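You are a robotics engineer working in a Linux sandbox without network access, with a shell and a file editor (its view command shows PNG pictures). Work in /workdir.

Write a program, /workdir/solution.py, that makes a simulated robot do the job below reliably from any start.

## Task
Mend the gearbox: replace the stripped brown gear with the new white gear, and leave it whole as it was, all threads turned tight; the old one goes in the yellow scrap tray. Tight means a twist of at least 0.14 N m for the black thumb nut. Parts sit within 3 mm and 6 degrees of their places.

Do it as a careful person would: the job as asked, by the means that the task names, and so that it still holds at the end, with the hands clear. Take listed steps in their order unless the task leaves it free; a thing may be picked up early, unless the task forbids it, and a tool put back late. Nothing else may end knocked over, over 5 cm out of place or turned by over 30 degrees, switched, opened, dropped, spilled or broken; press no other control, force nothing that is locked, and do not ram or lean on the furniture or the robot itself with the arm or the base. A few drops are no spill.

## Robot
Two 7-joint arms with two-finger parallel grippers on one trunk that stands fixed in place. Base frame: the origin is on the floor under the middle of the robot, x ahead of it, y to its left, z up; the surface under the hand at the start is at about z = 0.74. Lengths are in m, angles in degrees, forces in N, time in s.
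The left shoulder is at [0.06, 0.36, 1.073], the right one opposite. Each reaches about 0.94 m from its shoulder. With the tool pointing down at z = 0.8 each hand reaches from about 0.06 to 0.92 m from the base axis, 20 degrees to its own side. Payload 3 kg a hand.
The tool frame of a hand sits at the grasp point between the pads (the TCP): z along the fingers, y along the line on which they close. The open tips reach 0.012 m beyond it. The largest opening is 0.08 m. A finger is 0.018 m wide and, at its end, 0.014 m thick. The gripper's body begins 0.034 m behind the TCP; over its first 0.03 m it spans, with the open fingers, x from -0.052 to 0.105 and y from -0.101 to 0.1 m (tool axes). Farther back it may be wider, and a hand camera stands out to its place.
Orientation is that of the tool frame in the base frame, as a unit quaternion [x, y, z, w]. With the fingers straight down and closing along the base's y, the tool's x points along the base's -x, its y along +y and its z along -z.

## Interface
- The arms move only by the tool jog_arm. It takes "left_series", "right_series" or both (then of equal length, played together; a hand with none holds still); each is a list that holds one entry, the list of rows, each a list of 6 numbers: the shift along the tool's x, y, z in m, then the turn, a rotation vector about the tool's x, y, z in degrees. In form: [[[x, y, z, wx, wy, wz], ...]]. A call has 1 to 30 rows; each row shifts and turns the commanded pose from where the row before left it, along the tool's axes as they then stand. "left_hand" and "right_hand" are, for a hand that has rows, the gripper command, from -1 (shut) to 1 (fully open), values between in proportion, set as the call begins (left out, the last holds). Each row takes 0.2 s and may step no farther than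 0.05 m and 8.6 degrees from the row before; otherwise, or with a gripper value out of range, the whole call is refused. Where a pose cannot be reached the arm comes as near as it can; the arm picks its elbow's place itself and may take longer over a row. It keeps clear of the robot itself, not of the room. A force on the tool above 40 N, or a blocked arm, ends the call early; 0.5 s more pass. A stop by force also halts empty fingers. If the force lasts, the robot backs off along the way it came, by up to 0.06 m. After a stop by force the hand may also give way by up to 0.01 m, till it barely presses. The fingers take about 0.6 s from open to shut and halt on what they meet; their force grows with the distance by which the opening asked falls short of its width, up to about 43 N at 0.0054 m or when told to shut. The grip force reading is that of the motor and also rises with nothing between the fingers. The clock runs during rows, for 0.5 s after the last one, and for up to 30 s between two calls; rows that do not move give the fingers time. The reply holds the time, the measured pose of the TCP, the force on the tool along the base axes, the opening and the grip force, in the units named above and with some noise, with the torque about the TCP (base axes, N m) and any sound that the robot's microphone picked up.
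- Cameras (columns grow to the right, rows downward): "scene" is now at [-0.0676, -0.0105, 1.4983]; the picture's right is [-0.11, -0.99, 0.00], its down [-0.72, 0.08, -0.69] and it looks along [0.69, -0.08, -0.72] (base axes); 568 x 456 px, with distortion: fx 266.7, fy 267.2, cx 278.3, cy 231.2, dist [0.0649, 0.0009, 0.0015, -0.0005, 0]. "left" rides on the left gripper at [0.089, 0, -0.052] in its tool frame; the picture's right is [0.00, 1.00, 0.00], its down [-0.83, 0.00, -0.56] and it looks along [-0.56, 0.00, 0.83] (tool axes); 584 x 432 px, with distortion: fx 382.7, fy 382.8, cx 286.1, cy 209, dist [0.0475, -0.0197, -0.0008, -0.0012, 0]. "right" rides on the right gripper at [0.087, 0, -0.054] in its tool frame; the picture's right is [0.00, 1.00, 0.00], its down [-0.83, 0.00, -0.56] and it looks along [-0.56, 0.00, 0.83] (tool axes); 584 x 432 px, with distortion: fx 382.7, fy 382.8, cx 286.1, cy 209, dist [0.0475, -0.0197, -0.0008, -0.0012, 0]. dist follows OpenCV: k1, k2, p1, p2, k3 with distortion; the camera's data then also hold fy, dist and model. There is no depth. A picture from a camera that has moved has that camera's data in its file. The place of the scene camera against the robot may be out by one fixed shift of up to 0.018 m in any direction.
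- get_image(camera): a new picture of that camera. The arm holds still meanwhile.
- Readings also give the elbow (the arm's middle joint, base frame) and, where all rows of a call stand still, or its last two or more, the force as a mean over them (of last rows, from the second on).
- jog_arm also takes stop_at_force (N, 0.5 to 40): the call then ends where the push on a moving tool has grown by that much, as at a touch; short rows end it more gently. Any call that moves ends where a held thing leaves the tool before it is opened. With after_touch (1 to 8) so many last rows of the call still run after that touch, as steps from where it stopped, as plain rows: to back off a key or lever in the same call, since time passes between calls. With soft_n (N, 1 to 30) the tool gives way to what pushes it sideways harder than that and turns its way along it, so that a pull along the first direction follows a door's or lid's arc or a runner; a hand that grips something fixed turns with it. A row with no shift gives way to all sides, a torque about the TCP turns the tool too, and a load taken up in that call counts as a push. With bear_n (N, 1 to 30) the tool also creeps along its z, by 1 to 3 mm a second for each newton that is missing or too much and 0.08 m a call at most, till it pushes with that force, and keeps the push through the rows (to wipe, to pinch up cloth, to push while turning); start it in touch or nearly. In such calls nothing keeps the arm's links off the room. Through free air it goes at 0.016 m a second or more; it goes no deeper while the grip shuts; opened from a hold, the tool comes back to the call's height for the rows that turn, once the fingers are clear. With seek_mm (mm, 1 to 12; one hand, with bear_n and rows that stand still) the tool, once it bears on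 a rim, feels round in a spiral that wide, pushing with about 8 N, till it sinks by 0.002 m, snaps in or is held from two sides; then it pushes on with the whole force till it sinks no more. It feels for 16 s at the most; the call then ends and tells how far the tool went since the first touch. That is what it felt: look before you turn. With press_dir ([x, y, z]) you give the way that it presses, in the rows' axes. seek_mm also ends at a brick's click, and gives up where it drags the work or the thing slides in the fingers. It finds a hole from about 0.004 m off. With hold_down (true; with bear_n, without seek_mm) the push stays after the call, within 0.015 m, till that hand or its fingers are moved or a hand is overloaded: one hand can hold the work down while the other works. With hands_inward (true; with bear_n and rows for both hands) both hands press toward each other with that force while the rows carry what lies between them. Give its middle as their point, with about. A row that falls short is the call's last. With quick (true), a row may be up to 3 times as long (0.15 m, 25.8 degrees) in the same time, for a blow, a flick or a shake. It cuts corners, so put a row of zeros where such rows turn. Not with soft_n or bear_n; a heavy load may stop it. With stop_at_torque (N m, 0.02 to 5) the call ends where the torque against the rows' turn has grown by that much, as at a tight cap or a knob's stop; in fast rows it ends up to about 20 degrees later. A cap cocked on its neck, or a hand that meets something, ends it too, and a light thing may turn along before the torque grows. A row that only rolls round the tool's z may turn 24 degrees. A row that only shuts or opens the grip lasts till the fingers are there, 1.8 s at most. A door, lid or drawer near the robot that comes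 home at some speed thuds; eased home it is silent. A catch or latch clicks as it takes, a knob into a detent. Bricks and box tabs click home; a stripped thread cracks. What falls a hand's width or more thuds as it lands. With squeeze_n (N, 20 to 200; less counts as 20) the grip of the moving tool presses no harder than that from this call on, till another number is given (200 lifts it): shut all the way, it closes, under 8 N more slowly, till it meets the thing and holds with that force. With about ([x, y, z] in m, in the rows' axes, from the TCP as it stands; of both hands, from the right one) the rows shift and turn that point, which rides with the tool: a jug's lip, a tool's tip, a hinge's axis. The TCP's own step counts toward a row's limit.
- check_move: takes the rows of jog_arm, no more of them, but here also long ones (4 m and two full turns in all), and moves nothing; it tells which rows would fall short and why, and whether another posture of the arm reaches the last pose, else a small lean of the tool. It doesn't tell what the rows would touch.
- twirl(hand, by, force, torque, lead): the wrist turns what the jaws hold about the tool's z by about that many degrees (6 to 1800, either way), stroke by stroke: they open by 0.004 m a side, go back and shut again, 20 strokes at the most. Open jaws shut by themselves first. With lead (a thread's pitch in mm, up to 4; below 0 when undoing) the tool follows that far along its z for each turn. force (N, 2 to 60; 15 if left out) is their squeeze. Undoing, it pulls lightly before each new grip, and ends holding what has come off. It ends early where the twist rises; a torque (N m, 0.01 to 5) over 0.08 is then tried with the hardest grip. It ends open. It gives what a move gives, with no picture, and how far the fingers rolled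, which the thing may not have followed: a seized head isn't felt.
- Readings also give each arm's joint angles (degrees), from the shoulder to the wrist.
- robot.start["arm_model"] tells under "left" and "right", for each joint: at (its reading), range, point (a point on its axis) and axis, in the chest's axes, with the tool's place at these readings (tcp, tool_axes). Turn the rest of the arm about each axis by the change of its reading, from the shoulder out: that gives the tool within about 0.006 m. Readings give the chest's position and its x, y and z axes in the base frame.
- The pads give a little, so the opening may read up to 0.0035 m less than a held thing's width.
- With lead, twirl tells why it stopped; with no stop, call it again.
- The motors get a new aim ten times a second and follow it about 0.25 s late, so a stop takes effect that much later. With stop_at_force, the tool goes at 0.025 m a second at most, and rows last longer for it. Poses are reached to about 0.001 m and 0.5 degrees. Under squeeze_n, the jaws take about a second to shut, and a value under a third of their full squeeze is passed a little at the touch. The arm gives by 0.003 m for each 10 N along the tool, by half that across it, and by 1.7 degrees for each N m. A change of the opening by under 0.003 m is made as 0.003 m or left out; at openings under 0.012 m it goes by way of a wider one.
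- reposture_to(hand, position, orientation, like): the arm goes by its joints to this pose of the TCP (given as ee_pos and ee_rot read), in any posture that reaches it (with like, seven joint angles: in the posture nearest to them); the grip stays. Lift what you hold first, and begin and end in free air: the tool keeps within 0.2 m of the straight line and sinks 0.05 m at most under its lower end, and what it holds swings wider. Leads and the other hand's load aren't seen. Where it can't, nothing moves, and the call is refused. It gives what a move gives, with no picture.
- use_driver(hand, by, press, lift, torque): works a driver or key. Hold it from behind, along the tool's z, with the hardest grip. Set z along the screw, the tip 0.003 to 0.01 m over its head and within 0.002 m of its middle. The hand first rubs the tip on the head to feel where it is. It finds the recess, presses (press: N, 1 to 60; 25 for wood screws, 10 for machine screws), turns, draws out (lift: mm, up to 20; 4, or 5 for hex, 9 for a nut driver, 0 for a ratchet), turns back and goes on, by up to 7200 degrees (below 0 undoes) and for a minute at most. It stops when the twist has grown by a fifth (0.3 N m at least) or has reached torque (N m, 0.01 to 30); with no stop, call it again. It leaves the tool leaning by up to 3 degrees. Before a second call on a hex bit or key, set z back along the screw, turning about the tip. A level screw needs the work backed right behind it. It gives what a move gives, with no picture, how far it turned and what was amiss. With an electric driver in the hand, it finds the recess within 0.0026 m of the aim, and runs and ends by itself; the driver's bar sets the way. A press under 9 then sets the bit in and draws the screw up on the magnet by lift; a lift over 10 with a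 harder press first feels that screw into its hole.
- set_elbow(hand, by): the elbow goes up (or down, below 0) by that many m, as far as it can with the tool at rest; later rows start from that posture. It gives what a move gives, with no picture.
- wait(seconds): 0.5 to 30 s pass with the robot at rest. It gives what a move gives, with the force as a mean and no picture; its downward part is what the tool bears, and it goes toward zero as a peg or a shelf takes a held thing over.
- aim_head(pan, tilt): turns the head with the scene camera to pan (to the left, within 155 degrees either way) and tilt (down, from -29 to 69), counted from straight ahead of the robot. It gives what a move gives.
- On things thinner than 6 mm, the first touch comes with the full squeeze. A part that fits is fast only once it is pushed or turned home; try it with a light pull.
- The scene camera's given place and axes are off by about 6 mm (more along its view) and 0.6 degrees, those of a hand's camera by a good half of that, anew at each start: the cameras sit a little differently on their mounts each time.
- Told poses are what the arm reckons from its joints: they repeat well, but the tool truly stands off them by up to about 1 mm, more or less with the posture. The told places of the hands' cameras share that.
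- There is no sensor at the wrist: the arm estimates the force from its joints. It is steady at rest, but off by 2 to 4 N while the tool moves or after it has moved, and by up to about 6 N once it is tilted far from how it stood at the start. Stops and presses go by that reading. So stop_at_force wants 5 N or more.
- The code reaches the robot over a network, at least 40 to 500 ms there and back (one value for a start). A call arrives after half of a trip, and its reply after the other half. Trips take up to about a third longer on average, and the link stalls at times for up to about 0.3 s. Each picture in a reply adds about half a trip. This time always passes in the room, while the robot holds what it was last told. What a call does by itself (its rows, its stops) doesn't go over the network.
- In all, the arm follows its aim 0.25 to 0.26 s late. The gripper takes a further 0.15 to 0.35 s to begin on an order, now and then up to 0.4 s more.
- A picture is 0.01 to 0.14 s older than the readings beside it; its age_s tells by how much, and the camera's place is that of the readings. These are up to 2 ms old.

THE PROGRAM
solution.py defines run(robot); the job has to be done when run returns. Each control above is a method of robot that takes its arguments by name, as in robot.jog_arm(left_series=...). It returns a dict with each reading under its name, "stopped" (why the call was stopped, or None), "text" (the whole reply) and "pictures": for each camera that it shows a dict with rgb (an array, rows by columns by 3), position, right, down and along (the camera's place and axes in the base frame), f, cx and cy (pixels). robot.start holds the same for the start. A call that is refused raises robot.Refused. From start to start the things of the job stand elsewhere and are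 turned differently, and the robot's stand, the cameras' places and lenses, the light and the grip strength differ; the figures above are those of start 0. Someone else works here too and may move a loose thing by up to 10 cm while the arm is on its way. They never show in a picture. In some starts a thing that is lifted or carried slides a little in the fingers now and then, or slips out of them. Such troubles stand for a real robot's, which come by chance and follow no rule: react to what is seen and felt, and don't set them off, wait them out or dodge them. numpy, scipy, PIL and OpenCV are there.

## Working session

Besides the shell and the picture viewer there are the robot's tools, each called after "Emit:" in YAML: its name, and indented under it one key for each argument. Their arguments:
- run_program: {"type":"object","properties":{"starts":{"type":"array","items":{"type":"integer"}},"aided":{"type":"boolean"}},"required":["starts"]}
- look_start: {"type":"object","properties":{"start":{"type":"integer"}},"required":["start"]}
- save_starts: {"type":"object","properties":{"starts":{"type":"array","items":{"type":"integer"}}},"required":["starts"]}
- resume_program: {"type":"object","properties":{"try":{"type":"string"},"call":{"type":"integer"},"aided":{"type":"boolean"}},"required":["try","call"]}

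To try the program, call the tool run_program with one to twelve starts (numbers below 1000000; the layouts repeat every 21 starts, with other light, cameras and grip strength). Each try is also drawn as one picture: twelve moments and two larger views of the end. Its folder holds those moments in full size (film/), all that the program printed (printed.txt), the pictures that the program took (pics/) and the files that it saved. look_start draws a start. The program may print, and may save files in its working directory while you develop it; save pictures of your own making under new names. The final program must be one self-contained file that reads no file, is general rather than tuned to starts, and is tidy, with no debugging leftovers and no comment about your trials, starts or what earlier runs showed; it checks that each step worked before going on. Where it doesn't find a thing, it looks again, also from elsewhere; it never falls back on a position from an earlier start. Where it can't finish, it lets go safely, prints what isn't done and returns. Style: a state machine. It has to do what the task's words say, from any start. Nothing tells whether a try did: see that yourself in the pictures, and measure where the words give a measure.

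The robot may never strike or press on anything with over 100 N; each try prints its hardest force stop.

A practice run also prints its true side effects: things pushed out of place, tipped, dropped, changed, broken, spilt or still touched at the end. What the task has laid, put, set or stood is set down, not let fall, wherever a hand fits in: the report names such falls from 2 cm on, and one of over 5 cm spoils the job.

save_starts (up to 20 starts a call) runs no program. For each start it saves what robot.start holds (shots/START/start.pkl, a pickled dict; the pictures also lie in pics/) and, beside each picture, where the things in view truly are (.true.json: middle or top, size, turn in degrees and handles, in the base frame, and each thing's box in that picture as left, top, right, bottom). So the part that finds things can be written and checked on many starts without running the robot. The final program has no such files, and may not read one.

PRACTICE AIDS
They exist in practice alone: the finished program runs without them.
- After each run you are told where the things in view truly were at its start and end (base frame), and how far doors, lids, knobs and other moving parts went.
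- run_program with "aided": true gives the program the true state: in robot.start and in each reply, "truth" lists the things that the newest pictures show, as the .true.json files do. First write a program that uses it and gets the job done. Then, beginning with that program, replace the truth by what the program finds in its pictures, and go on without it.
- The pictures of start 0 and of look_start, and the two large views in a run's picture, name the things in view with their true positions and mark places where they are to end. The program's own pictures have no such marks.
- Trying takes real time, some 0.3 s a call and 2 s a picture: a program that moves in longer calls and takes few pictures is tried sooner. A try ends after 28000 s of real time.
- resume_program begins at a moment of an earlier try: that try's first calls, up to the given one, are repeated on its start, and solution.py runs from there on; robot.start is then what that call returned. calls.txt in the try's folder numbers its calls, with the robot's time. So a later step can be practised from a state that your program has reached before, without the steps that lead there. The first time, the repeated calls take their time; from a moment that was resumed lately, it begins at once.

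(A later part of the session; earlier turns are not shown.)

```bash
cd /workdir && cat src/3_hand.py src/4_bench.py
```

```text
# ---------------------------------------------------------------------------- the hands

DOWN = turn(y=180)
STILL = [0.0] * 6
FINGER_LENGTH = 12 * MM             # from the TCP to the tips
WRIST_BACK, WRIST_ASIDE = 0.2069, 0.088
ARM_LENGTH = 0.7194                 # from the shoulder to the wrist, with the elbow at its stop
WRIST_TURN = 110.0                  # how far a hand may head away from the line to its shoulder
FAST, GENTLE, GUARDED, CREEP = 0.045, 0.03, 0.005, 0.002     # m a row


class Setback(Exception):
    """A step has not worked out, and may be begun anew."""


class Hand:
    """One arm with its gripper and its camera."""

    def __init__(self, robot, side):
        self.robot, self.side, self.sign = robot, side, 1 if side == "left" else -1
        self.shoulder = np.add(robot.start["chest position"], robot.start["arm_model"][side]["point"][0])
        self.rest = shift(0.42, 0.46 * self.sign, 1.05) @ DOWN
        self.pose, self.opening, self.wrist = np.eye(4), 0.0, 0.0
        self.read(robot.start)
        self.camera_place = inverse(self.pose) @ told_pose(robot.start["pictures"][side])
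        self.mount, self.gearbox = np.eye(4), None   # the camera's error, and the gearbox as this hand reckons it
        self.load, self.hold = None, np.eye(4)      # what it holds, and that thing's pose in the tool frame

    def read(self, reply):
        self.pose = shift(*reply[f"{self.side}_ee_pos"])
        self.pose[:3, :3] = Rotation.from_quat(reply[f"{self.side}_ee_rot"]).as_matrix()
        self.opening = reply[f"{self.side}_width"]
        self.wrist = reply[f"{self.side}_joint angles"][6]
        return reply

    def has_lost_load(self):
        return self.load is not None and self.opening < 8 * MM

    def opening_for(self, name):
        """How far the fingers open to get round a part, or off it if they hold it."""
        return max(PARTS[name].opening, round(self.opening + 10 * MM, 3) if name == self.load else 0.0)

    def span(self, pose):
        """The level distance from the shoulder to a pose."""
        return apart(pose, shift(*self.shoulder))

    def bearing(self, pose):
        """The heading of the line from the shoulder to a pose."""
        x, y = pose[:2, 3] - self.shoulder[:2]
        return np.degrees(np.arctan2(y, x))

    def reach_left(self, tool):
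        """How much farther the arm could stretch with the tool at that pose."""
        outward = np.r_[tool[:2, 3] - self.shoulder[:2], 0.0]
        outward -= tool[:3, 2] * (outward @ tool[:3, 2])
        wrist = tool[:3, 3] - WRIST_BACK * tool[:3, 2] - WRIST_ASIDE * outward / np.linalg.norm(outward)
        return ARM_LENGTH - np.linalg.norm(wrist - self.shoulder)

    def within_reach(self, tool):
        """The pose, drawn towards the shoulder as far as the arm needs."""
        while self.reach_left(tool) < 0.015 and self.span(tool) > 0.4:
            tool = shift(*apply(turn(z=self.bearing(tool)), [-0.005, 0, 0])) @ tool
        return tool

    def rows(self, legs):
        """The rows that lead through some legs, each a pose and a pace, turning the way the wrist can."""
        wound = self.bearing(self.pose) + self.sign * self.wrist
        poses, wound = [self.pose], wound + wrap(heading(self.pose) - wound)
        for goal, pace in legs:
            start, final = poses[-1], self.bearing(goal) + wrap(heading(goal) - self.bearing(goal))
            if abs(wrap(final - wound)) < 20:
                final = wound + wrap(final - wound)
            unwound = turn(z=-wound) @ start
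            lean = rotation_vector(inverse(unwound) @ turn(z=-final) @ goal)
            way = goal[:3, 3] - start[:3, 3]
            count = int(np.ceil(max(np.linalg.norm(way) / pace, (abs(final - wound) + np.linalg.norm(lean)) / 8.3, 1)))
            for share in np.arange(1, count + 1) / count:
                pose = turn(z=wound + share * (final - wound)) @ unwound @ turn(*share * lean)
                pose[:3, 3] = start[:3, 3] + share * way
                poses.append(pose)
            wound = final
        steps = [inverse(a) @ b for a, b in zip(poses, poses[1:])]
        return [np.r_[step[:3, 3], rotation_vector(step)].tolist() for step in steps]

    def jog(self, rows, opening=None, **options):
        """Play the rows; return whether all of them were played."""
        if opening is not None:
            options[f"{self.side}_hand"] = float(np.clip(opening / 0.04 - 1, -1, 1))
        for first in range(0, len(rows), 30):
            reply = self.read(self.robot.jog_arm(**{f"{self.side}_series": [rows[first:first + 30]]}, **options))
            if self.has_lost_load():
                raise Setback(f"the {self.load} has slipped out of the fingers")
            if reply["stopped"] or "out of reach" in reply["text"]:
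                return False
        return True

    def travel(self, goal, opening=None):
        """Go through free air, first up if the hand is low."""
        pace = GENTLE if self.load else FAST
        for _ in range(3):
            climb = min(goal[2, 3], TABLE + 0.085) - self.pose[2, 3]
            legs = [(raised(self.pose, climb), GENTLE)] if climb > 0.01 else []
            self.jog(self.rows(legs + [(goal, pace)]) + [STILL], opening)
            if distance(self.pose, goal) < 0.01 and abs(wrap(heading(self.pose) - heading(goal))) < 5:
                return
        raise Setback(f"the {self.side} hand does not get where it should")

    def feel(self, *legs, force=8.0):
        """Move through the legs till the tool meets something."""
        return self.jog(self.rows(legs), stop_at_force=force)

    def set_fingers(self, opening):
        self.jog([STILL] * 3, opening)

    def look(self):
        view = View(self.robot.get_image(camera=self.side)["pictures"][self.side], self)
        self.pose = view.tool
        return view

    def twirl(self, **options):
        """Turn what stands between the fingers; return why that stopped, if it did."""
        return self.read(self.robot.twirl(hand=self.side, **options))["stopped"] or ""


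# ---------------------------------------------------------------------------- what is known of the table

# How a part is taken: its width at the grip, the opening to come with, and the place between the
# fingertips in its own frame. pin is the height over the table at which its foot meets its shaft
# or stud, home the height at which it comes to rest there.
Part = namedtuple("Part", "width opening tips pin home")
PARTS = {"nut": Part(20.4 * MM, 32 * MM, shift(z=3 * MM), 54 * MM, 49 * MM),
         "cover": Part(14.2 * MM, 30 * MM, shift(y=15.3 * MM, z=8 * MM), 54 * MM, 38 * MM),
         "green gear": Part(13.3 * MM, 24 * MM, shift(z=16.2 * MM), 43 * MM, 14 * MM),
         "brown gear": Part(12.3 * MM, 24 * MM, shift(z=11 * MM), 43 * MM, 14 * MM),
         "white gear": Part(12.3 * MM, 24 * MM, shift(z=11 * MM), 43 * MM, 14 * MM)}

# How far over its foot a round part is widest, and the opening that goes round it there.
RIMS = {"nut": (9.5 * MM, 32 * MM), "green gear": (12 * MM, 60 * MM),
        "brown gear": (3 * MM, 56 * MM), "white gear": (3 * MM, 56 * MM)}

TRAY_FLOOR = 4 * MM
LEANS = (0, 6, 12, 18)
LEAN_LIMITS = (-50, 34)     # beyond these the gripper's body or its camera meets the table before the fingers
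GRIPPER_BODY = Solid([[x, y, z] for y in np.linspace(-101, 101, 11) for x, z in (
    (-52, -90), (-52, -46), *((x, -34) for x in np.linspace(-43, 72, 7)), (88, -46), (105, -58), (105, -90))])
UNFIT = 100.0           # a cost at which a pose must not be used


def grip_at(tips, angle=0, lean=0):
    """The tool's pose with the fingertips at a place on a part; a lean about the jaws' line lengthens the reach.

    The more the fingers lean, the farther they go past the part's axis, to keep it between the pads.
    """
    past = np.sign(lean) * np.clip(0.4 * (abs(lean) - 18), 0, 6) * MM
    tips = tips @ turn(z=angle) @ shift(x=past, z=9 * MM * abs(np.sin(np.radians(lean))))
    return tips @ DOWN @ turn(y=-lean) @ shift(z=-FINGER_LENGTH)


def excess_lean(tool):
    return lean_of(tool) - np.clip(lean_of(tool), *LEAN_LIMITS)


def is_crosswise(grip):
    """Whether the jaws close across a part's axis, so that a lean of the tool can turn it upright."""
    return abs(grip[2, 1]) < 0.15


@lru_cache
def hand_bodies(opening):
    """The open fingers and the gripper's body as solids, and points all over their lower parts."""
    profile = [(0, 12), (14.5, 12), (14.5, 4), (15, -4), (22, -12), (0, -12), (0, -34), (32, -34)]
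    fingers = [Solid([[x, side * (opening / 2 / MM + y), z] for x in (-9, 0, 9) for y, z in part])
               for side in (-1, 1) for part in (profile[:4] + [(0, -4), (7, 12)], profile[3:])]
    return fingers + [GRIPPER_BODY], np.vstack([body.corners for body in fingers + [GRIPPER_BODY]])


class Bench:
    """Where the things stand, which of them are fitted in the gearbox, and where the table is bare."""

    def __init__(self):
        self.scene, self.fitted = {}, ["brown gear", "green gear", "cover", "nut"]
        self.bare = np.zeros(GRID.shape[:2], bool)
        self.clutter = np.zeros(GRID.shape[:2], bool)

    def seat(self, name):
        return self.scene["gearbox"] @ SEATS[name]

    def without(self, *names):
        return {name: pose for name, pose in self.scene.items() if name not in names}

    def place_gearbox(self, pose):
        if "gearbox" in self.scene:
            self.scene = moved(self.scene, ["gearbox"] + self.fitted, pose)
        else:
            self.scene.update({"gearbox": pose}, **{name: pose @ SEATS[name] for name in self.fitted})

    def place(self, name, pose, held=False):
        """Note where a loose thing is, and from that whether it is fitted."""
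        self.scene[name] = pose
        self.fitted = [other for other in self.fitted if other != name]
        if name in PARTS and not held:
            off = inverse(self.seat(name)) @ pose
            level = -3 * MM < off[2, 3] < PARTS[name].home - SEATS[name][2, 3] + 2.5 * MM
            straight = tilt(off) < 5 and (SHAPES[name].is_round or abs(heading(off)) < 5)
            if level and straight and np.linalg.norm(off[:2, 3]) < 2.5 * MM:
                self.fitted.append(name)

    def gearbox_parts(self):
        """The things whose outlines tell where the gearbox is."""
        return ["gearbox"] + [name for name in ("cover", "nut") if name in self.fitted]

    def on_gearbox(self, name):
        relative = inverse(self.scene["gearbox"]) @ self.scene[name]
        corners = apply(relative, SHAPES[name].corners)
        points = np.vstack([corners, corners.mean(axis=0)]) * [1, 1, 0]
        return SHAPES["gearbox"].solids[0].distance(points) < 5 * MM

    def in_tray(self, name):
        corners = apply(inverse(self.scene["tray"]) @ self.scene[name], SHAPES[name].corners)
        return (np.abs(corners[:, :2]) < [55 * MM, 45 * MM]).all() and corners[:, 2].min() < 10 * MM

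    def is_askew(self, name):
        """Whether a part is neither where the job wants it nor upright on the table."""
        if name not in PARTS or name in self.fitted or name == "brown gear" and self.in_tray(name):
            return False
        return tilt(self.scene[name]) > 6 or self.scene[name][2, 3] > TABLE + 3.5 * MM

    # ------------------------------------------------------------------------ seeing

    def see_gearbox(self, view):
        """Measure the gearbox anew, about the place at which this hand has first found it."""
        scene = moved(self.scene, ["gearbox"] + self.fitted, view.hand.gearbox)
        outline = measure(view, scene, ["gearbox"], [1.5, 1.5, 0.7, 0.1, 0.1, 0.3], lattice(*level_moves(3, 0.5)), [0])
        seen = outline is not None and len(outline.points) > 80 and outline.quality > 0.5
        self.place_gearbox(outline.pose if seen else view.hand.gearbox)
        return seen

    def best_fit(self, view, name, guesses, spread, moves, turns=None):
        """The outline of a thing that lies best on the view's edges near one of the guesses, if any does."""
        outlines = [measure(view, {**self.scene, name: guess}, [name], spread, moves, turns) for guess in guesses]
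        least = 0.42 if name == "brown gear" else 0.48      # a stripped gear lacks some of its teeth
        outlines = [outline for outline in outlines if outline and outline.quality > least]
        if name != view.hand.load:
            outlines = [outline for outline in outlines if has_colour(view, {**self.scene, name: outline.pose}, name)]
        return max(outlines, key=lambda outline: outline.quality, default=None)

    def guesses(self, view, name, least=0.4):
        """The places at which a view shows the colours of a thing with that score at least."""
        return [pose for pose, score in spot(view, name, self.without(name)) if score > least]

    def see(self, view, name):
        """Measure a thing where it was last or wherever its colours show; return whether it is there."""
        spread, outline = [3, 3, 0.7, 0.4, 0.4, 5], None
        if name == "nut" and name in self.fitted:
            outline = self.best_fit(view, name, [raised(self.seat(name), 3 * MM)], [0.5, 0.5, 3, 0.4, 0.4, 5],
                                    lattice(*level_moves(0.5, 0.5), ((0, 0, 1), 4.5, 0.5)))
        elif name in self.scene:
            last = upright(self.scene[name], self.scene[name][2, 3])
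            outline = self.best_fit(view, name, [last], spread, lattice(*level_moves(5, 0.5)))
        if outline is None:
            turns = None if SHAPES[name].is_round else np.arange(-10, 10.1, 1)
            outline = self.best_fit(view, name, self.guesses(view, name), spread, lattice(*level_moves(8, 0.8)), turns)
        if outline:
            self.place(name, outline.pose)
        return outline is not None

    def see_fallen(self, views, name, place):
        """Measure a part that may lie in any posture near a place; return whether it is there."""
        self.see_gearbox(views[-1])
        guess = shift(*place[:2, 3], TABLE) @ turn(z=heading(self.scene.get(name, place)))
        pose = Silhouettes(views, name, self.without(name), guess).fit()
        if pose is not None:
            self.place(name, pose)
            if not self.is_askew(name):
                self.see(views[-1], name)
            for view in views:
                self.map_table(view)
        return pose is not None

    def see_load(self, view):
        """Measure how the part sits in the fingers, where it may have slid; return whether it shows there."""
        hand, (across, aside, along) = view.hand, view.tool[:3, :3].T
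        outline = self.best_fit(view, hand.load, [view.tool @ hand.hold], [1.5, 1.5, 0.6, 0.4, 0.4, 3],
                                lattice((across, 2, 0.5), (aside, 2, 0.5)))
        centred = shift(y=-(hand.hold @ PARTS[hand.load].tips)[1, 3]) @ hand.hold
        slid = self.best_fit(view, hand.load, [view.tool @ turn(y=pitch) @ centred for pitch in range(-15, 16, 5)],
                             [2, 2, 2, 2, 2, 3], lattice((across, 8, 0.5), (along, 8, 0.5)))
        if slid:
            rolls = [view.tool @ turn(x=roll) @ inverse(view.tool) @ slid.pose for roll in (0, -2.5, 2.5, -5, 5, -8, 8)]
            slid = self.best_fit(view, hand.load, rolls, [2, 2, 2, 3, 3, 3], lattice((across, 2, 0.5), (aside, 1, 0.5), (along, 2, 0.5)))
        if slid and (outline is None or slid.quality > outline.quality + 0.1):
            outline = slid
        if outline:
            hand.hold = inverse(view.tool) @ outline.pose
        self.place(hand.load, view.tool @ hand.hold, held=True)
        return outline is not None

    def map_table(self, view):
        """Note where the view shows bare wood, and where things that are not known."""
        seen = view.from_above(view.uncovered(self.scene, panes_too=True), TABLE) > 0.99
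        seen &= np.linalg.norm(GRID - view.eye[:2], axis=-1) < 2 * (view.eye[2] - TABLE)
        wood = cv2.blur(view.from_above(view.colour("wood"), TABLE), (3, 3)) > 0.4
        self.bare[seen], self.clutter[seen] = wood[seen], ~wood[seen]
        self.clutter &= grown(1 - self.vacant(view.hand.load), 4) == 0

    # ------------------------------------------------------------------------ planning

    def vacant(self, ignored):
        """A mask of the cells over which no known thing stands."""
        mask = np.ones(GRID.shape[:2], np.uint8)
        for name, pose in self.without(ignored).items():
            rows, columns = cells(apply(pose, SHAPES[name].corners))
            cv2.fillConvexPoly(mask, cv2.convexHull(np.c_[columns, rows].astype(np.int32)), 0)
        return mask

    def room(self, name, pose, moves):
        """For each of some level moves of a part from that pose, its distance to other things or the edge."""
        distances = cv2.distanceTransform(self.vacant(name) & self.bare, cv2.DIST_L2, 5) * CELL
        corners = SHAPES[name].corners[::3 if SHAPES[name].is_round else 1]
        footprint = apply(pose, np.vstack([corners * share for share in np.linspace(0, 1, 5)]))
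        return distances[cells(np.asarray(moves)[:, None] + footprint[:, :2])].min(axis=1)

    def cost(self, hand, tool, name, opening=None):
        """How awkward it is for the hand to take or leave a part with its tool at that pose."""
        reach, aside = hand.reach_left(tool), abs(wrap(heading(tool) - hand.bearing(tool)))
        if reach < -0.002 or aside > WRIST_TURN:
            return 2 * UNFIT
        solids, points = hand_bodies(opening or hand.opening_for(name))
        gap = nearest_gap(tool, solids, points, self.without(name))
        points = apply(tool, points)
        gap = min(gap, points[:, 2].min() - TABLE + 4 * MM)
        crowding = np.mean(self.clutter[cells(points)] * np.maximum((TABLE + 0.065 - points[:, 2]) / 0.015, 0) ** 2)
        return (UNFIT * (gap < 1.5 * MM) + 0.6 * max(0.0, 7 - gap / MM) + 0.2 * max(0.0, 25 - reach / MM)
                + 20 * crowding + 0.01 * aside + 0.2 * (180 - tilt(tool)))

    def best_pose(self, hand, name, target, hold):
        """The cheapest way to leave a part, held like that, at the target: the cost and the part's pose.

        A round part may be turned about the vertical by whole teeth.
        """
        shape = SHAPES[name]
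        if not shape.is_round:
            return self.cost(hand, target @ inverse(hold), name), target
        spins = np.unique(np.round(np.arange(-180, 180, 15.0) / shape.period)) * shape.period
        habit = 0.03 if name == "green gear" else 0.002
        poses = [shift(*target[:3, 3]) @ turn(z=spin) @ shift(*-target[:3, 3]) @ target for spin in spins]
        costs = [self.cost(hand, pose @ inverse(hold), name) + habit * abs(spin) for pose, spin in zip(poses, spins)]
        return min(costs), poses[int(np.argmin(costs))]

    def best_grip(self, hand, name, target, leans):
        """The cheapest grip on a part where it stands, with regard to its target: the cost and the grip."""
        source, is_round = self.scene[name], SHAPES[name].is_round
        angles = hand.bearing(source) - heading(source) + np.arange(-100, 101, 10) if is_round else (0, 180)
        best = np.inf, None
        for lean in leans:
            grips = [grip_at(PARTS[name].tips, angle, lean) for angle in angles]
            costs = np.array([self.cost(hand, source @ grip, name) for grip in grips])
            for index in np.argsort(costs)[:4]:
                if costs[index] < min(best[0], 2 * UNFIT):
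                    later = 0.0 if target is None else self.best_pose(hand, name, target, inverse(grips[index]))[0]
                    best = min(best, (costs[index] + later, grips[index]), key=lambda item: item[0])
        return best

    def righting_grips(self, hand, name):
        """The ways to take a fallen part: a cost that counts how askew it would stay, the tool's pose and the opening."""
        pose = self.scene[name]
        holds = [(pose @ PARTS[name].tips, PARTS[name].opening)]
        if name in RIMS:
            x, y, z = apply(pose, [0, 0, RIMS[name][0]])
            z = max(z - 6.5 * MM, TABLE + lowest(name, pose) + 3 * MM)
            holds.append((shift(x, y, z) @ turn(z=np.degrees(np.arctan2(pose[1, 2], pose[0, 2]))), RIMS[name][1]))
        angles = range(0, 360, 15 if SHAPES[name].is_round else 180)
        ways = [*product((0, 18, -18, 34, -34, 50, -50), [0], [0]), *product((0, 10, -10), (0, 6, -6), (0, 7))]
        for (tips, opening), angle, (lean, aside, back) in product(holds, angles, ways):
            tool = grip_at(tips, angle, lean) @ shift(x=aside * MM, z=-back * MM)
            grip = inverse(pose) @ tool
            if abs(excess_lean(tool)) < 1 and abs(tool[2, 1]) < 0.6:
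                cost = self.cost(hand, tool, name, opening)
                askew = max(0.0, abs(excess_lean(grip)) - 10) if is_crosswise(grip) else 180 + abs(lean)
                if cost < UNFIT:
                    yield cost + askew + abs(aside) + back + 100 * opening, tool, opening

    def standing(self, hand):
        """The load's pose for setting it down below the hand: upright, or as nearly as the hand can lean."""
        name, grip, tool = hand.load, inverse(hand.hold), hand.pose
        if is_crosswise(grip):
            yaw = heading(tool) - heading(grip) if SHAPES[name].is_round else heading(self.seat(name))
            tool = shift(*(tool @ hand.hold)[:2, 3]) @ turn(z=yaw) @ grip @ turn(y=excess_lean(grip))
        fingers = apply(tool, hand_bodies(hand.opening_for(name))[1])[:, 2].min() - TABLE
        return raised(tool @ hand.hold, -min(fingers, lowest(name, tool @ hand.hold)))

    def free_spot(self, hand, also=None):
        """A bare place for what the hand holds, which the hand named by also can reach too; or None."""
        name, carried = hand.load, self.standing(hand)
        places = GRID[::5, ::5][self.bare[::5, ::5]]
        room = self.room(name, carried, places - carried[:2, 3])
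        costs = (np.linalg.norm(places - self.scene["gearbox"][:2, 3], axis=1) * 10
                 + 100 * np.maximum(0.04 - room, 0) + UNFIT * (room < 0.018))
        for user in (hand, also or hand):
            span = np.linalg.norm(places - user.shoulder[:2], axis=1)
            costs += 60 * np.maximum(span - 0.73, 0) + UNFIT * (span > 0.79)
        best = UNFIT, None
        for index in np.argsort(costs)[:60:2]:
            if costs[index] < best[0]:
                cost, pose = self.best_pose(hand, name, shift(*places[index] - carried[:2, 3]) @ carried, hand.hold)
                best = min(best, (costs[index] + cost, pose), key=lambda item: item[0])
        return best[1]
```

```bash
cd /workdir && cat src/5_job.py
```

```text
# ---------------------------------------------------------------------------- the moves of the job

FARTHEST = 0.9          # what lies farther from a shoulder is no part of the job
CARRY = 70 * MM         # how high fingertips and loads stay over the table on their way
NUT_PITCH = 1.0         # mm
NUT_TORQUE = 0.3        # N m; the twist to ask for, well over that which counts as tight
NUT_TIGHT = 0.2         # N m; the least twist to put up with if the fingers slip before that
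SEATED = 1.8 * MM       # a nut that looks to be this near to the cover bears on it
TELLING = dict.fromkeys(SHAPES, 0.7) | {"nut": 0.85, "tray": 0.5}       # colour scores that look-alikes fall short of
STATIONS = [shift(x, y, 1.02) @ turn(z=yaw) @ DOWN @ turn(y=lean) for x, lean, yaw, ys in (
    (0.55, 0, 0, (0.12, -0.12, 0.4, -0.4)), (0.68, 20, 0, (0.15, -0.15)), (0.6, 0, 50, (-0.2,)), (0.6, 0, -50, (0.2,)))
    for y in ys]


def hover(tool):
    """The pose over a grip from which the camera sees the part."""
    return raised(tool, max(45 * MM, TABLE + CARRY + FINGER_LENGTH - tool[2, 3]))


def twist_reached(stop):
    """The twist at which a twirl has ended, by its own account; 0 if it has met none."""
    slipped = re.search(r"at about ([\d.]+) N m", stop)
    return float(slipped.group(1)) if slipped else NUT_TORQUE * ("torque asked for" in stop)


class Worker:
    """Looks for things, takes them and puts them down, with one hand at a time."""

    def __init__(self, robot):
        self.bench = Bench()
        self.hands = [Hand(robot, side) for side in ("left", "right")]
        self.hand = self.hands[0]
        self.fallen = set()         # the parts that may lie in any posture
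        self.first_views = [View(robot.start["pictures"][hand.side], hand) for hand in self.hands]

    def engage(self, hand):
        """Make way for a hand."""
        for other in self.hands:
            if other is not hand and apart(other.pose, other.rest) > 0.02:
                other.travel(other.rest)
        self.hand = hand
        return hand

    def nearest_hand(self, pose):
        return min(self.hands, key=lambda hand: hand.span(pose) - 0.05 * (hand is self.hand))

    # ------------------------------------------------------------------------ looking

    def look(self, *names):
        """Take a picture and bring the bench up to date; return whether all the named things show."""
        view, load = self.hand.look(), self.hand.load
        shown = {load: load and self.bench.see_load(view), "gearbox": self.bench.see_gearbox(view)}
        shown.update({name: self.bench.see(view, name) for name in names if name not in shown})
        self.bench.map_table(view)
        return all(shown[name] for name in names)

    def look_at(self, name, pose):
        """Go to where a thing may be and look for it from near."""
        hand = self.engage(self.nearest_hand(pose))
        distance = 0.14 if name in ("tray", "cover") else 0.11
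        tool = shift(*pose[:2, 3], TABLE + distance) @ turn(z=hand.bearing(pose)) @ DOWN
        hand.travel(hand.within_reach(tool), 0.08)
        return self.look(name)

    def overviews(self, near=None):
        """Wide views: first those of the start, or one from over a given place, then from all stations."""
        if near is None:
            yield from self.first_views
            stations = STATIONS
        else:
            over = shift(near[0, 3] - 0.04, near[1, 3], 0.98) @ DOWN
            stations = [over] + sorted(STATIONS, key=lambda station: apart(station, over))
        for station in stations:
            hand = self.engage(self.nearest_hand(station))
            hand.travel(hand.within_reach(station), 0.08)
            yield hand.look()

    def views_round(self, hand, middle, distance):
        """Pictures of a place from three sides."""
        for yaw, lean in ((0, 22), (-60, 0), (60, 0)):
            tool = middle @ turn(z=hand.bearing(middle) + yaw) @ DOWN @ turn(y=-lean) @ shift(z=-distance)
            self.engage(hand).travel(hand.within_reach(tool), 0.08)
            yield hand.look()

    def likely_places(self, name):
        """Where a thing may be: first where it was last, then wherever the overviews show its colours."""
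        last, tried = self.bench.scene.get(name), []
        if last is not None:
            yield last
        for least in (TELLING[name], 0.3):
            for view in self.overviews(last):
                for guess in self.bench.guesses(view, name, least):
                    in_range = self.nearest_hand(guess).span(guess) < FARTHEST
                    if in_range and sum(apart(guess, other) < 0.03 for other in tried) < 2:
                        tried.append(guess)
                        yield guess

    def identify(self, name, place):
        """Whether a thing is at about that place, upright or not."""
        if name not in self.fallen:
            return self.look_at(name, place)
        if name != "nut" and self.look_at(name, place):     # a nut on its head looks much like an upright one
            return True
        views = list(self.views_round(self.nearest_hand(place), shift(*place[:2, 3], TABLE + 0.02), 0.11))
        return self.bench.see_fallen(views, name, place)

    def find(self, name):
        """Search the table for a loose thing, and stand it up if it has fallen over."""
        for _ in range(8):
            found = any(self.identify(name, place) for place in self.likely_places(name))
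            if found and not self.bench.is_askew(name):
                self.fallen.discard(name)
                return
            if not found and (name in self.fallen or name not in PARTS):
                raise Setback(f"the {name} is nowhere to be seen")
            if found:
                self.stand_up(name)
            self.fallen.add(name)
        raise Setback(f"the {name} does not stay upright")

    def find_gearbox(self):
        for view in self.overviews():
            for guess in self.bench.guesses(view, "gearbox"):
                trial = Bench()
                trial.place_gearbox(guess)
                outline = measure(view, trial.scene, trial.gearbox_parts(), [9, 9, 6, 1, 1, 5],
                                  lattice(*level_moves(14, 1.4)), np.arange(-12, 12.1, 1.5))
                if outline and len(outline.points) > 250 and outline.quality > 0.5:
                    self.bench.place_gearbox(upright(outline.pose, TABLE))
                    return
        raise Setback("the gearbox is nowhere to be seen")

    def calibrate(self, hand):
        """Look at the gearbox from three sides to learn how the hand's camera sits."""
        hand.mount, outlines = np.eye(4), []
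        for view in self.views_round(hand, shift(*apply(self.bench.scene["gearbox"], [0, 7 * MM, 35 * MM])), 0.09):
            box = self.bench.scene["gearbox"]
            outline = measure(view, self.bench.scene, self.bench.gearbox_parts(), [5, 5, 5, 1, 1, 2],
                              lattice(*level_moves(15, 1), (box[:3, 3] - view.eye, 9, 3)), [0] if outlines else [-1.5, 0, 1.5])
            if outline is None or outline.quality < 0.55:
                raise Setback(f"the {hand.side} camera does not show the gearbox clearly")
            if not outlines:
                self.bench.place_gearbox(upright(outline.pose, TABLE))
            outlines.append(outline)
        hand.gearbox = calibrate(hand, outlines, outlines[0].pose)
        for outline in outlines:
            if not self.bench.see_gearbox(outline.view):
                raise Setback(f"the views of the {hand.side} camera do not agree")
            self.bench.map_table(outline.view)

    # ------------------------------------------------------------------------ taking

    def choose(self, name, target=None, leans=LEANS):
        """The cost, the hand and the grip of the best way to take a part for a target."""
        options = []
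        for hand in self.hands:
            cost, grip = self.bench.best_grip(hand, name, target, leans)
            options.append((cost + (hand is not self.hand), hand, grip))
        return min(options, key=lambda option: option[0])

    def reach_for(self, name, target=None, leans=LEANS):
        """Look at a part from just above and bring the open fingers round it; False if no hand can."""
        if name in self.fallen:
            self.find(name)
        for _ in range(4):
            cost, hand, grip = self.choose(name, target, leans)
            if cost >= UNFIT:
                return False
            planned = self.bench.scene[name] @ grip
            self.engage(hand).travel(hover(planned), PARTS[name].opening)
            if not self.look(name):
                self.find(name)
                continue
            part = self.bench.scene[name]
            spin = wrap(heading(planned) - heading(part @ grip))
            tool = part @ turn(z=spin if SHAPES[name].is_round else 0) @ grip
            if apart(tool, planned) < 5 * MM and abs(wrap(heading(tool) - heading(planned))) < 5:
                hand.feel((raised(tool, 22 * MM), GUARDED), (tool, GUARDED))
                if distance(hand.pose, tool) > 1.5 * MM:
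                    hand.feel((tool, CREEP))
                if distance(hand.pose, tool) > 2.5 * MM:
                    raise Setback(f"the fingers do not get round the {name}")
                return True
        raise Setback(f"the {name} does not stay where it is seen")

    def note_load(self, name):
        self.hand.load, self.hand.hold = name, inverse(self.hand.pose) @ self.bench.scene[name]
        self.bench.place(name, self.bench.scene[name], held=True)

    def lift(self, height=CARRY):
        """Raise the load straight up; let go of it if it is caught."""
        hand = self.hand
        top = at_height(hand.load, hand.pose @ hand.hold, height) @ inverse(hand.hold)
        for _ in range(2):
            if hand.feel((top, GUARDED), force=12):
                return
        if distance(hand.pose, top) > 10 * MM:
            raise Setback(f"the {self.release()} is caught")

    def take(self, name, target=None, leans=LEANS):
        """Take a part in a grip that suits the target; if no hand has one, move it to a better place first."""
        if self.hand.load == name:
            return
        if not self.reach_for(name, target, leans):
            if target is None:
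                self.stand_up(name)
            else:
                self.take(name)
                self.park(min(self.hands, key=lambda hand: hand.span(target)))
            if not self.reach_for(name, target, leans):
                raise Setback(f"no hand has a fit grip on the {name}")
        self.hand.set_fingers(0.0)
        if abs(self.hand.opening - PARTS[name].width) > 1.5 * MM:
            self.hand.set_fingers(PARTS[name].opening)
            raise Setback(f"the fingers have not closed on the {name}")
        self.note_load(name)
        self.lift()

    def stand_up(self, name):
        """Take a fallen or hemmed-in part and set it down on bare table, as upright as the hand can turn it."""
        options = [(*way, hand) for hand in self.hands for way in self.bench.righting_grips(hand, name)]
        if not options:
            raise Setback(f"no hand can take the {name} where it lies")
        _, tool, opening, hand = min(options, key=lambda option: option[0])
        near = tool @ shift(z=-15 * MM)
        self.fallen.add(name)
        self.engage(hand).travel(hover(near), opening)
        hand.feel((near, GUARDED), (tool, GUARDED))
        if distance(hand.pose, tool) > 4 * MM:
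            raise Setback(f"the fingers do not get round the {name} where it lies")
        hand.set_fingers(0.0)
        self.note_load(name)
        self.lift()
        target = self.bench.free_spot(hand)
        if target is None:
            raise Setback(f"there is no free place for the {name}")
        self.carry(target)
        if not self.lower(target, 12 * MM, 10 * MM):
            raise Setback(f"the {name} cannot be stood on the table")
        self.release()

    # ------------------------------------------------------------------------ putting down

    def carry(self, target, height=CARRY):
        self.hand.travel(at_height(self.hand.load, target, height) @ inverse(self.hand.hold))

    def lower(self, target, slow_from, tolerance):
        """Lower the load on to the target till it rests; return whether it got there."""
        hand = self.hand
        tool = target @ inverse(hand.hold)
        above, before = hand.pose[2, 3] - tool[2, 3], np.inf
        while above < before - 1.5 * MM:
            legs = [(raised(tool, slow_from), GUARDED)] if above > slow_from else []
            hand.feel(*legs, (raised(tool, -4 * MM), CREEP), force=7)
            above, before = hand.pose[2, 3] - tool[2, 3], above
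            if above < tolerance:
                return True
        return False

    def release(self):
        """Open the fingers and go up; return the name of what they held."""
        hand, name = self.hand, self.hand.load
        opening, hand.load = hand.opening_for(name), None
        self.bench.place(name, hand.pose @ hand.hold)
        hand.set_fingers(opening)
        hand.travel(hover(hand.pose))
        return name

    def release_and_check(self):
        name = self.release()
        if not self.look(name):
            self.find(name)

    def park(self, receiver=None):
        """Stand the load on a bare part of the table, within reach of the receiver too."""
        hand = self.hand
        for _ in range(4):
            target = self.bench.free_spot(hand, receiver)
            if target is None:
                raise Setback(f"there is no free place for the {hand.load}")
            self.carry(target)
            self.look()
            if self.bench.room(hand.load, target, [(0, 0)])[0] > 10 * MM:
                if self.lower(target, 8 * MM, 4 * MM):
                    self.release_and_check()
                    return
                self.lift()
        raise Setback(f"the {hand.load} cannot be stood on the table")

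    def put_in_tray(self):
        hand = self.hand
        for _ in range(4):
            tray = self.bench.scene["tray"]
            cost, target = self.bench.best_pose(hand, hand.load, upright(tray, TABLE + TRAY_FLOOR), hand.hold)
            if cost >= UNFIT:
                raise Setback("the tray is out of reach")
            self.carry(target)
            if not self.look("tray"):
                raise Setback("the tray is not where it was")
            if apart(tray, self.bench.scene["tray"]) < 6 * MM:
                if self.lower(target, 8 * MM, 4 * MM):
                    self.release_and_check()
                    return
                self.lift()
        raise Setback(f"the {hand.load} cannot be laid in the tray")

    def put_on_pin(self):
        """Line the load up over its shaft or stud and lower it till it rests."""
        hand, name, part = self.hand, self.hand.load, PARTS[self.hand.load]
        cost, target = self.bench.best_pose(hand, name, self.bench.seat(name), hand.hold)
        if cost >= UNFIT:
            raise Setback(f"the {name} cannot be fitted from this grip")
        place = inverse(self.bench.scene["gearbox"]) @ target
        self.carry(target)
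        self.look()
        for _ in range(4):
            self.carry(self.bench.scene["gearbox"] @ place, part.pin + 5 * MM)
            if not self.look(name):
                raise Setback(f"the {name} cannot be lined up by sight")
            target = raised(self.bench.scene["gearbox"] @ place, part.home - SEATS[name][2, 3])
            if self.lower(target, part.pin - part.home + 2 * MM, 2 * MM):
                return
            self.lift(part.pin + 10 * MM)
        raise Setback(f"the {name} does not go home")

    def recover(self):
        """Get the hand empty and up, and find again what it has lost."""
        hand = self.hand
        if hand.has_lost_load():
            name, hand.load = hand.load, None
            fallen = hand.pose @ hand.hold
            over_seat = apart(fallen, self.bench.seat(name)) < 3 * MM
            self.bench.place(name, upright(fallen, TABLE + PARTS[name].home * over_seat))
            self.fallen.add(name)
            hand.travel(hover(hand.pose))
            self.find(name)
        elif hand.load:
            self.lift()
            self.park()
        elif hand.pose[2, 3] < TABLE + CARRY:
            hand.travel(hover(hand.pose))


# ---------------------------------------------------------------------------- the state machine

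class State(Enum):
    SURVEY = "find the gearbox, the white gear and the tray"
    UNDO_NUT = "undo the thumb nut"
    PARK_NUT = "lay the thumb nut aside"
    PARK_COVER = "take the cover off"
    PARK_GREEN = "take the green gear out"
    SCRAP_BROWN = "put the brown gear in the tray"
    FIT_WHITE = "fit the white gear"
    FIT_GREEN = "fit the green gear"
    FIT_COVER = "put the cover on"
    FIT_NUT = "start the thumb nut on its stud"
    TIGHTEN = "tighten the thumb nut"
    INSPECT = "check the finished work"
    DONE = "done"


ATTEMPTS = 6        # how often a state may be entered


class Job(Worker):
    """Each state has a method of its name, which does that step and returns the next state."""

    def survey(self):
        if any(hand.gearbox is None for hand in self.hands):
            self.bench = Bench()
            self.find_gearbox()
            box = self.bench.scene["gearbox"]
            for hand in sorted(self.hands, key=lambda hand: -hand.span(box)):
                self.calibrate(hand)
            for view in self.first_views:
                self.bench.map_table(view)
        self.find("white gear")
        self.find("tray")
        return State.UNDO_NUT

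    def twirl_nut(self, **options):
        """Set the fingers round the nut on its stud and turn it for a while; return why that stopped."""
        if not self.reach_for("nut", leans=(0,)):
            raise Setback("no hand can turn the nut")
        if "nut" not in self.bench.fitted:
            raise Setback("the nut is not on its stud")
        return self.hand.twirl(**options)

    def unscrew(self):
        for _ in range(6):
            if "nut" not in self.bench.fitted:
                return
            if "come off" in self.twirl_nut(by=-1800, lead=-NUT_PITCH, force=30):
                self.bench.scene["nut"] = self.hand.pose @ inverse(grip_at(PARTS["nut"].tips))
                self.note_load("nut")
                self.lift()
        raise Setback("the nut does not come off")

    def undo_nut(self):
        self.unscrew()
        return State.PARK_NUT

    def clear_away(self, name):
        if self.hand.load == name or self.bench.on_gearbox(name):
            self.take(name)
            self.park()

    def park_nut(self):
        if "nut" in self.bench.fitted:
            return State.UNDO_NUT
        self.clear_away("nut")
        return State.PARK_COVER

    def park_cover(self):
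        self.clear_away("cover")
        return State.PARK_GREEN

    def park_green(self):
        self.clear_away("green gear")
        return State.SCRAP_BROWN

    def scrap_brown(self):
        self.find("tray")
        if not self.bench.in_tray("brown gear"):
            self.take("brown gear", upright(self.bench.scene["tray"], TABLE + TRAY_FLOOR))
            self.put_in_tray()
        return State.FIT_WHITE if self.bench.in_tray("brown gear") else State.SCRAP_BROWN

    def fit(self, name):
        if name not in self.bench.fitted:
            self.take(name, self.bench.seat(name))
            self.put_on_pin()
            self.release_and_check()
        if name not in self.bench.fitted:
            raise Setback(f"the {name} does not sit in its place")

    def fit_white(self):
        self.fit("white gear")
        return State.FIT_GREEN

    def fit_green(self):
        self.fit("green gear")
        return State.FIT_COVER

    def fit_cover(self):
        self.fit("cover")
        return State.FIT_NUT

    def fit_nut(self):
        if "nut" not in self.bench.fitted:
            self.take("nut", self.bench.seat("nut"), leans=(0,))
            self.put_on_pin()
            self.hand.load = None
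            self.bench.place("nut", self.hand.pose @ self.hand.hold)
            self.hand.twirl(by=720, lead=NUT_PITCH, force=25, torque=NUT_TORQUE)
        return State.TIGHTEN

    def tighten(self):
        gap = np.inf
        for _ in range(6):
            if "nut" not in self.bench.fitted:
                return State.FIT_NUT
            twist = twist_reached(self.twirl_nut(by=1800, lead=NUT_PITCH, force=25, torque=NUT_TORQUE))
            self.hand.travel(hover(self.hand.pose))
            if not self.look("nut"):
                raise Setback("the nut does not show on its stud")
            before, gap = gap, self.bench.scene["nut"][2, 3] - self.bench.seat("nut")[2, 3]
            if twist >= NUT_TIGHT and gap < SEATED:
                return State.INSPECT
            if twist >= NUT_TIGHT or before - gap < 1 * MM and gap >= SEATED:
                self.unscrew()      # it has jammed or has missed its thread, and is started afresh
            elif before < SEATED:
                self.twirl_nut(by=-120, lead=-NUT_PITCH, force=40)      # only a rising twist can be felt
        raise Setback("the nut does not come tight on the cover")

    def inspect(self):
        self.find("tray")
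        if not (self.look("brown gear") and self.bench.in_tray("brown gear")):
            self.find("brown gear")
        return State.DONE if self.bench.in_tray("brown gear") else State.SCRAP_BROWN

    def withdraw(self):
        """Set down what is still held, right where it is if need be, and take both hands away."""
        hand = self.hand
        if hand.load and not hand.has_lost_load():
            self.lower(at_height(hand.load, hand.pose @ hand.hold, 0.0), 8 * MM, 2.5 * MM)
            self.release()
        hand.load = None
        self.engage(hand).travel(hand.rest)


def run(robot):
    job, state, entered, upset = Job(robot), State.SURVEY, Counter(), False
    while state is not State.DONE and entered[state] < ATTEMPTS:
        entered[state] += 1
        try:
            if upset:
                job.recover()
            state, upset = getattr(job, state.name.lower())(), False
        except (Setback, robot.Refused) as setback:
            print(f"While trying to {state.value}: {setback}.")
            upset = True
    for ending in [job.recover] * upset + [job.withdraw]:
        try:
            ending()
        except (Setback, robot.Refused) as setback:
            print(f"While clearing up: {setback}.")
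    undone = [step.value for step in list(State)[list(State).index(state):-1]]
    print("Not done: " + "; ".join(undone) + "." if undone else "The gearbox is mended.")
```

```bash
cd /workdir && cat dev/wrap.py dev/drop.sh dev/sumlog.sh dev/ed.py; ls dev runs | head -150
```

```text
# ======== dev logging ========
import pickle as _pk, time as _time, sys as _sys, traceback as _tb
np.set_printoptions(suppress=True, linewidth=220, precision=2)
_L=open('log.txt','w'); _S={'t':0.0,'n':0,'call':0,'truth':{},'job':None,'state':''}
_KEY={'green gear':'large green gear','white gear':'new white gear','brown gear':'stripped brown gear','cover':'clear gearbox cover','nut':'black thumb nut','tray':'yellow scrap tray'}
def _log(*a): _L.write(f"{_S['t']:6.1f} #{_S['call']:<3d} "+' '.join(str(x) for x in a)+'\n'); _L.flush()
def _vec(T): return np.r_[T[:3,3]*1000,rotation_vector(T)]
def _p(T): return f'({T[0,3]*1000:.1f} {T[1,3]*1000:.1f} {(T[2,3]-TABLE)*1000:.1f} h{heading(T):.1f} t{min(tilt(T),180-tilt(T)):.1f})'
def _t(n):
    t=_S['truth'].get(_KEY.get(n))
    return '' if t is None else f"TRUE({t['centre'][0]*1000:.0f} {t['centre'][1]*1000:.0f} {(t['foot_top_z'][0]-TABLE)*1000:.0f} y{t['yaw']:.0f} t{t['tilt']})"
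class _R:
    def __init__(s,r): s._r=r; s.start=r.start; s.Refused=r.Refused
    def __getattr__(s,k):
        f=getattr(s._r,k)
        def g(**kw):
            r=f(**kw); _S['call']+=1; _S['t']=r.get('time_s',_S['t']); _S['last']=r
            if k=='get_image': _S['truth']={t['name']:t for t in r.get('truth') or []}; return r
            side=kw.get('hand') or ('left' if 'left_series' in kw else 'right')
            extra=[l for l in r['text'].split('\n') if not l.startswith(('left_','right_','chest','head','time_s','stops so','stopped','truth','left joints','right joints'))]
            o={a:(len(b[0]) if a.endswith('series') else round(b,2) if isinstance(b,float) else b) for a,b in kw.items()}
            p=r[side+'_ee_pos']
            _log('   ',k,' '.join(f'{a}={b}' for a,b in o.items()),f"-> {p[0]*1000:.1f} {p[1]*1000:.1f} {(p[2]-TABLE)*1000:.1f} w={r[side+'_width']*1000:.1f} f={r[side+'_wrist_force']} j7={r[side+'_joint angles'][6]}",('STOP '+r['stopped'][:95]) if r['stopped'] else '',str(extra)[:260] if extra else '')
            return r
        return g
def _trace(cls,name,show=None):
    f=getattr(cls,name)
    def g(self,*a,**k):
        t0=_time.process_time(); r=f(self,*a,**k)
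        if show: show(self,r,_time.process_time()-t0,*a,**k)
        return r
    setattr(cls,name,g)
_sharp=Silhouettes.sharpness
def _sh(s,p):
    _S['quiet']=True; r=_sharp(s,p); _S['quiet']=False; return r
Silhouettes.sharpness=_sh
_trace(Silhouettes,'contrast',lambda s,r,dt,p:_log(f'      contrast {r:.2f} sharp {s.sharpness(p):.2f}',_p(p)))
def _look(h,v,dt):
    _S['n']+=1; j=_S['job']
    ok,png=cv2.imencode('.png',v.rgb.astype(np.uint8))
    _pk.dump(dict(png=png,focal=v.focal,centre=v.centre,dist=v.distortion,told=v.told,opening=v.opening,side=h.side,mount=h.mount,camera_place=h.camera_place,gearbox=h.gearbox,load=h.load,hold=h.hold,scene=dict(j.bench.scene),fitted=list(j.bench.fitted),truth=_S['truth'],state=_S['state'],t=_S['t']),open(f"v{_S['n']:03d}.pkl",'wb'))
    _log(f"  LOOK v{_S['n']:03d}",h.side,_p(v.tool),'load',h.load)
_trace(Hand,'look',_look)
_measure=measure
def measure(view,scene,names,*a,**k):
    o=_measure(view,scene,names,*a,**k)
    if o is not None and o.quality>0.4 and not _S.get('quiet'): _log('      measure',names[0],len(o.points),f'q={o.quality:.2f}',_p(o.pose),'from',_p(scene[names[0]]),_t(names[0]))
    return o
_trace(Bench,'see',lambda b,r,dt,v,n:_log('    see',n,r,b.fitted,f'{dt:.1f}s'))
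_trace(Bench,'see_load',lambda b,r,dt,v:_log('    see_load',r,_vec(inverse(DOWN)@v.hand.hold)[:3],f'tilt {180-tilt(v.hand.hold):.1f}',f'{dt:.1f}s'))
_trace(Bench,'free_spot',lambda b,r,dt,*a:_log('  free_spot',None if r is None else _p(r),f'{dt:.1f}s'))
_trace(Worker,'choose',lambda w,r,dt,n,*a,**k:_log('  choose',n,f'{r[0]:.1f}',r[1].side,None if r[2] is None else _p(w.bench.scene[n]@r[2]),f'{dt:.1f}s'))
_trace(Worker,'calibrate',lambda w,r,dt,h:_log('  calibrated',h.side,_vec(h.mount),_p(h.gearbox),f'{dt:.1f}s'))
_trace(Worker,'lower',lambda w,r,dt,t,*a:_log('  lower',r,'off',(w.hand.pose@w.hand.hold-t)[:3,3]*1000))
def _state(name):
    f=getattr(Job,name)
    def g(self):
        _S['state']=name; _S['job']=self; _log('STATE',name)
        _pk.dump(dict(bench=self.bench.__dict__,hand=self.hand.side,hands=[{k:v for k,v in h.__dict__.items() if k!='robot'} for h in self.hands]),open(f"s_{_S['call']:03d}_{name}.pkl",'wb'))
        try: return f(self)
        except Exception as e: _log('!!! EXC',repr(e)); raise
    setattr(Job,name,g)
for _n in [s.name.lower() for s in State][:-1]+['recover','withdraw']: _state(_n)
_run=run
def run(robot):
    try: _run(_R(robot))
    except Exception: _log(_tb.format_exc()); raise
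    print('t',_S['t'])
_trace(Worker,'stand_up',lambda w,r,dt,n:_log('  STOOD UP',n,f'{dt:.1f}s'))
_trace(Silhouettes,'fit',lambda s,r,dt:_log(f'      votes {s.votes:.2f}',s.name,None if r is None else f'{_p(r)} tilt {tilt(r):.0f}',_t(s.name),f'{dt:.1f}s'))
#!/bin/bash
# drop.sh state.pkl "[(name,mode),...]"
cd /workdir; (echo "PLAN=$2"; cat dev/x9.py) > tmp/x9p.py; python dev/mkres.py $1 tmp/x9p.py
#!/bin/bash
for d in "$@"; do echo "== $d"; grep -E "twirl hand=[a-z]* by=[0-9]|lower False|EXC|see_load False|see .* False|reach" $d/log.txt | sed -e 's/ lead=1.0 force=25//' -e "s/'stops.*//" | cut -c1-210; done
def sub(p,a,b,n=1):
    s=open(p).read(); assert s.count(a)>=1,(p,a)
    if n==1: assert s.count(a)==1,(p,a,s.count(a))
    open(p,'w').write(s.replace(a,b))
G,V,H,B,J=['/workdir/src/'+f for f in ('1_geometry.py','2_vision.py','3_hand.py','4_bench.py','5_job.py')]
dev:
base.py
cases.py
data1.py
drop.sh
ed.py
ex1.py
ex2.py
ex3.py
ex4.py
ex5.py
ex6.py
ex7.py
g.pkl
lay.py
meas.py
meas2.py
meas3.py
mkres.py
mounts.pkl
nutgap.py
off.py
raw.py
show.py
slides.py
sumlog.sh
t1.py
t10.py
t11.py
t12.py
t13.py
t14.py
t15.py
t16.py
t17.py
t2.py
t20.py
t21.py
t22.py
t23.py
t3.py
t30.py
t31.py
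t32.py
t33.py
t34.py
t35.py
t36.py
t37.py
t38.py
t39.py
t4.py
t40.py
t41.py
t5.py
t6.py
t7.py
t8.py
t9.py
v1.py
vt.py
wrap.py
x1.py
x2.py
x7.py
x8.py
x9.py

runs:
002_start1
004_start0
005_start0
006_start0
007_start0
008_start0
009_start0
010_start0
011_start10
011_start12
011_start2
011_start3
011_start4
011_start7
012_start0
012_start1
012_start12
012_start7
013_start0
013_start1
013_start12
013_start7
014_start0
014_start1
014_start12
014_start16
014_start18
014_start19
014_start4
014_start7
015_start107
015_start108
015_start110
015_start111
015_start113
015_start114
015_start115
015_start116
015_start118
015_start119
015_start120
015_start122
016_start107
017_start107
018_start107
019_start107
020_start200
020_start201
020_start202
020_start203
020_start204
020_start205
020_start206
020_start207
020_start208
020_start209
020_start210
020_start211
021_start107
022_start300
022_start301
022_start302
022_start303
022_start304
022_start305
022_start306
022_start307
022_start308
022_start309
022_start310
022_start311
023_start300
024_start300
025_start300
026_start300
027_start300
028_start301
029_start302
030_start303
```

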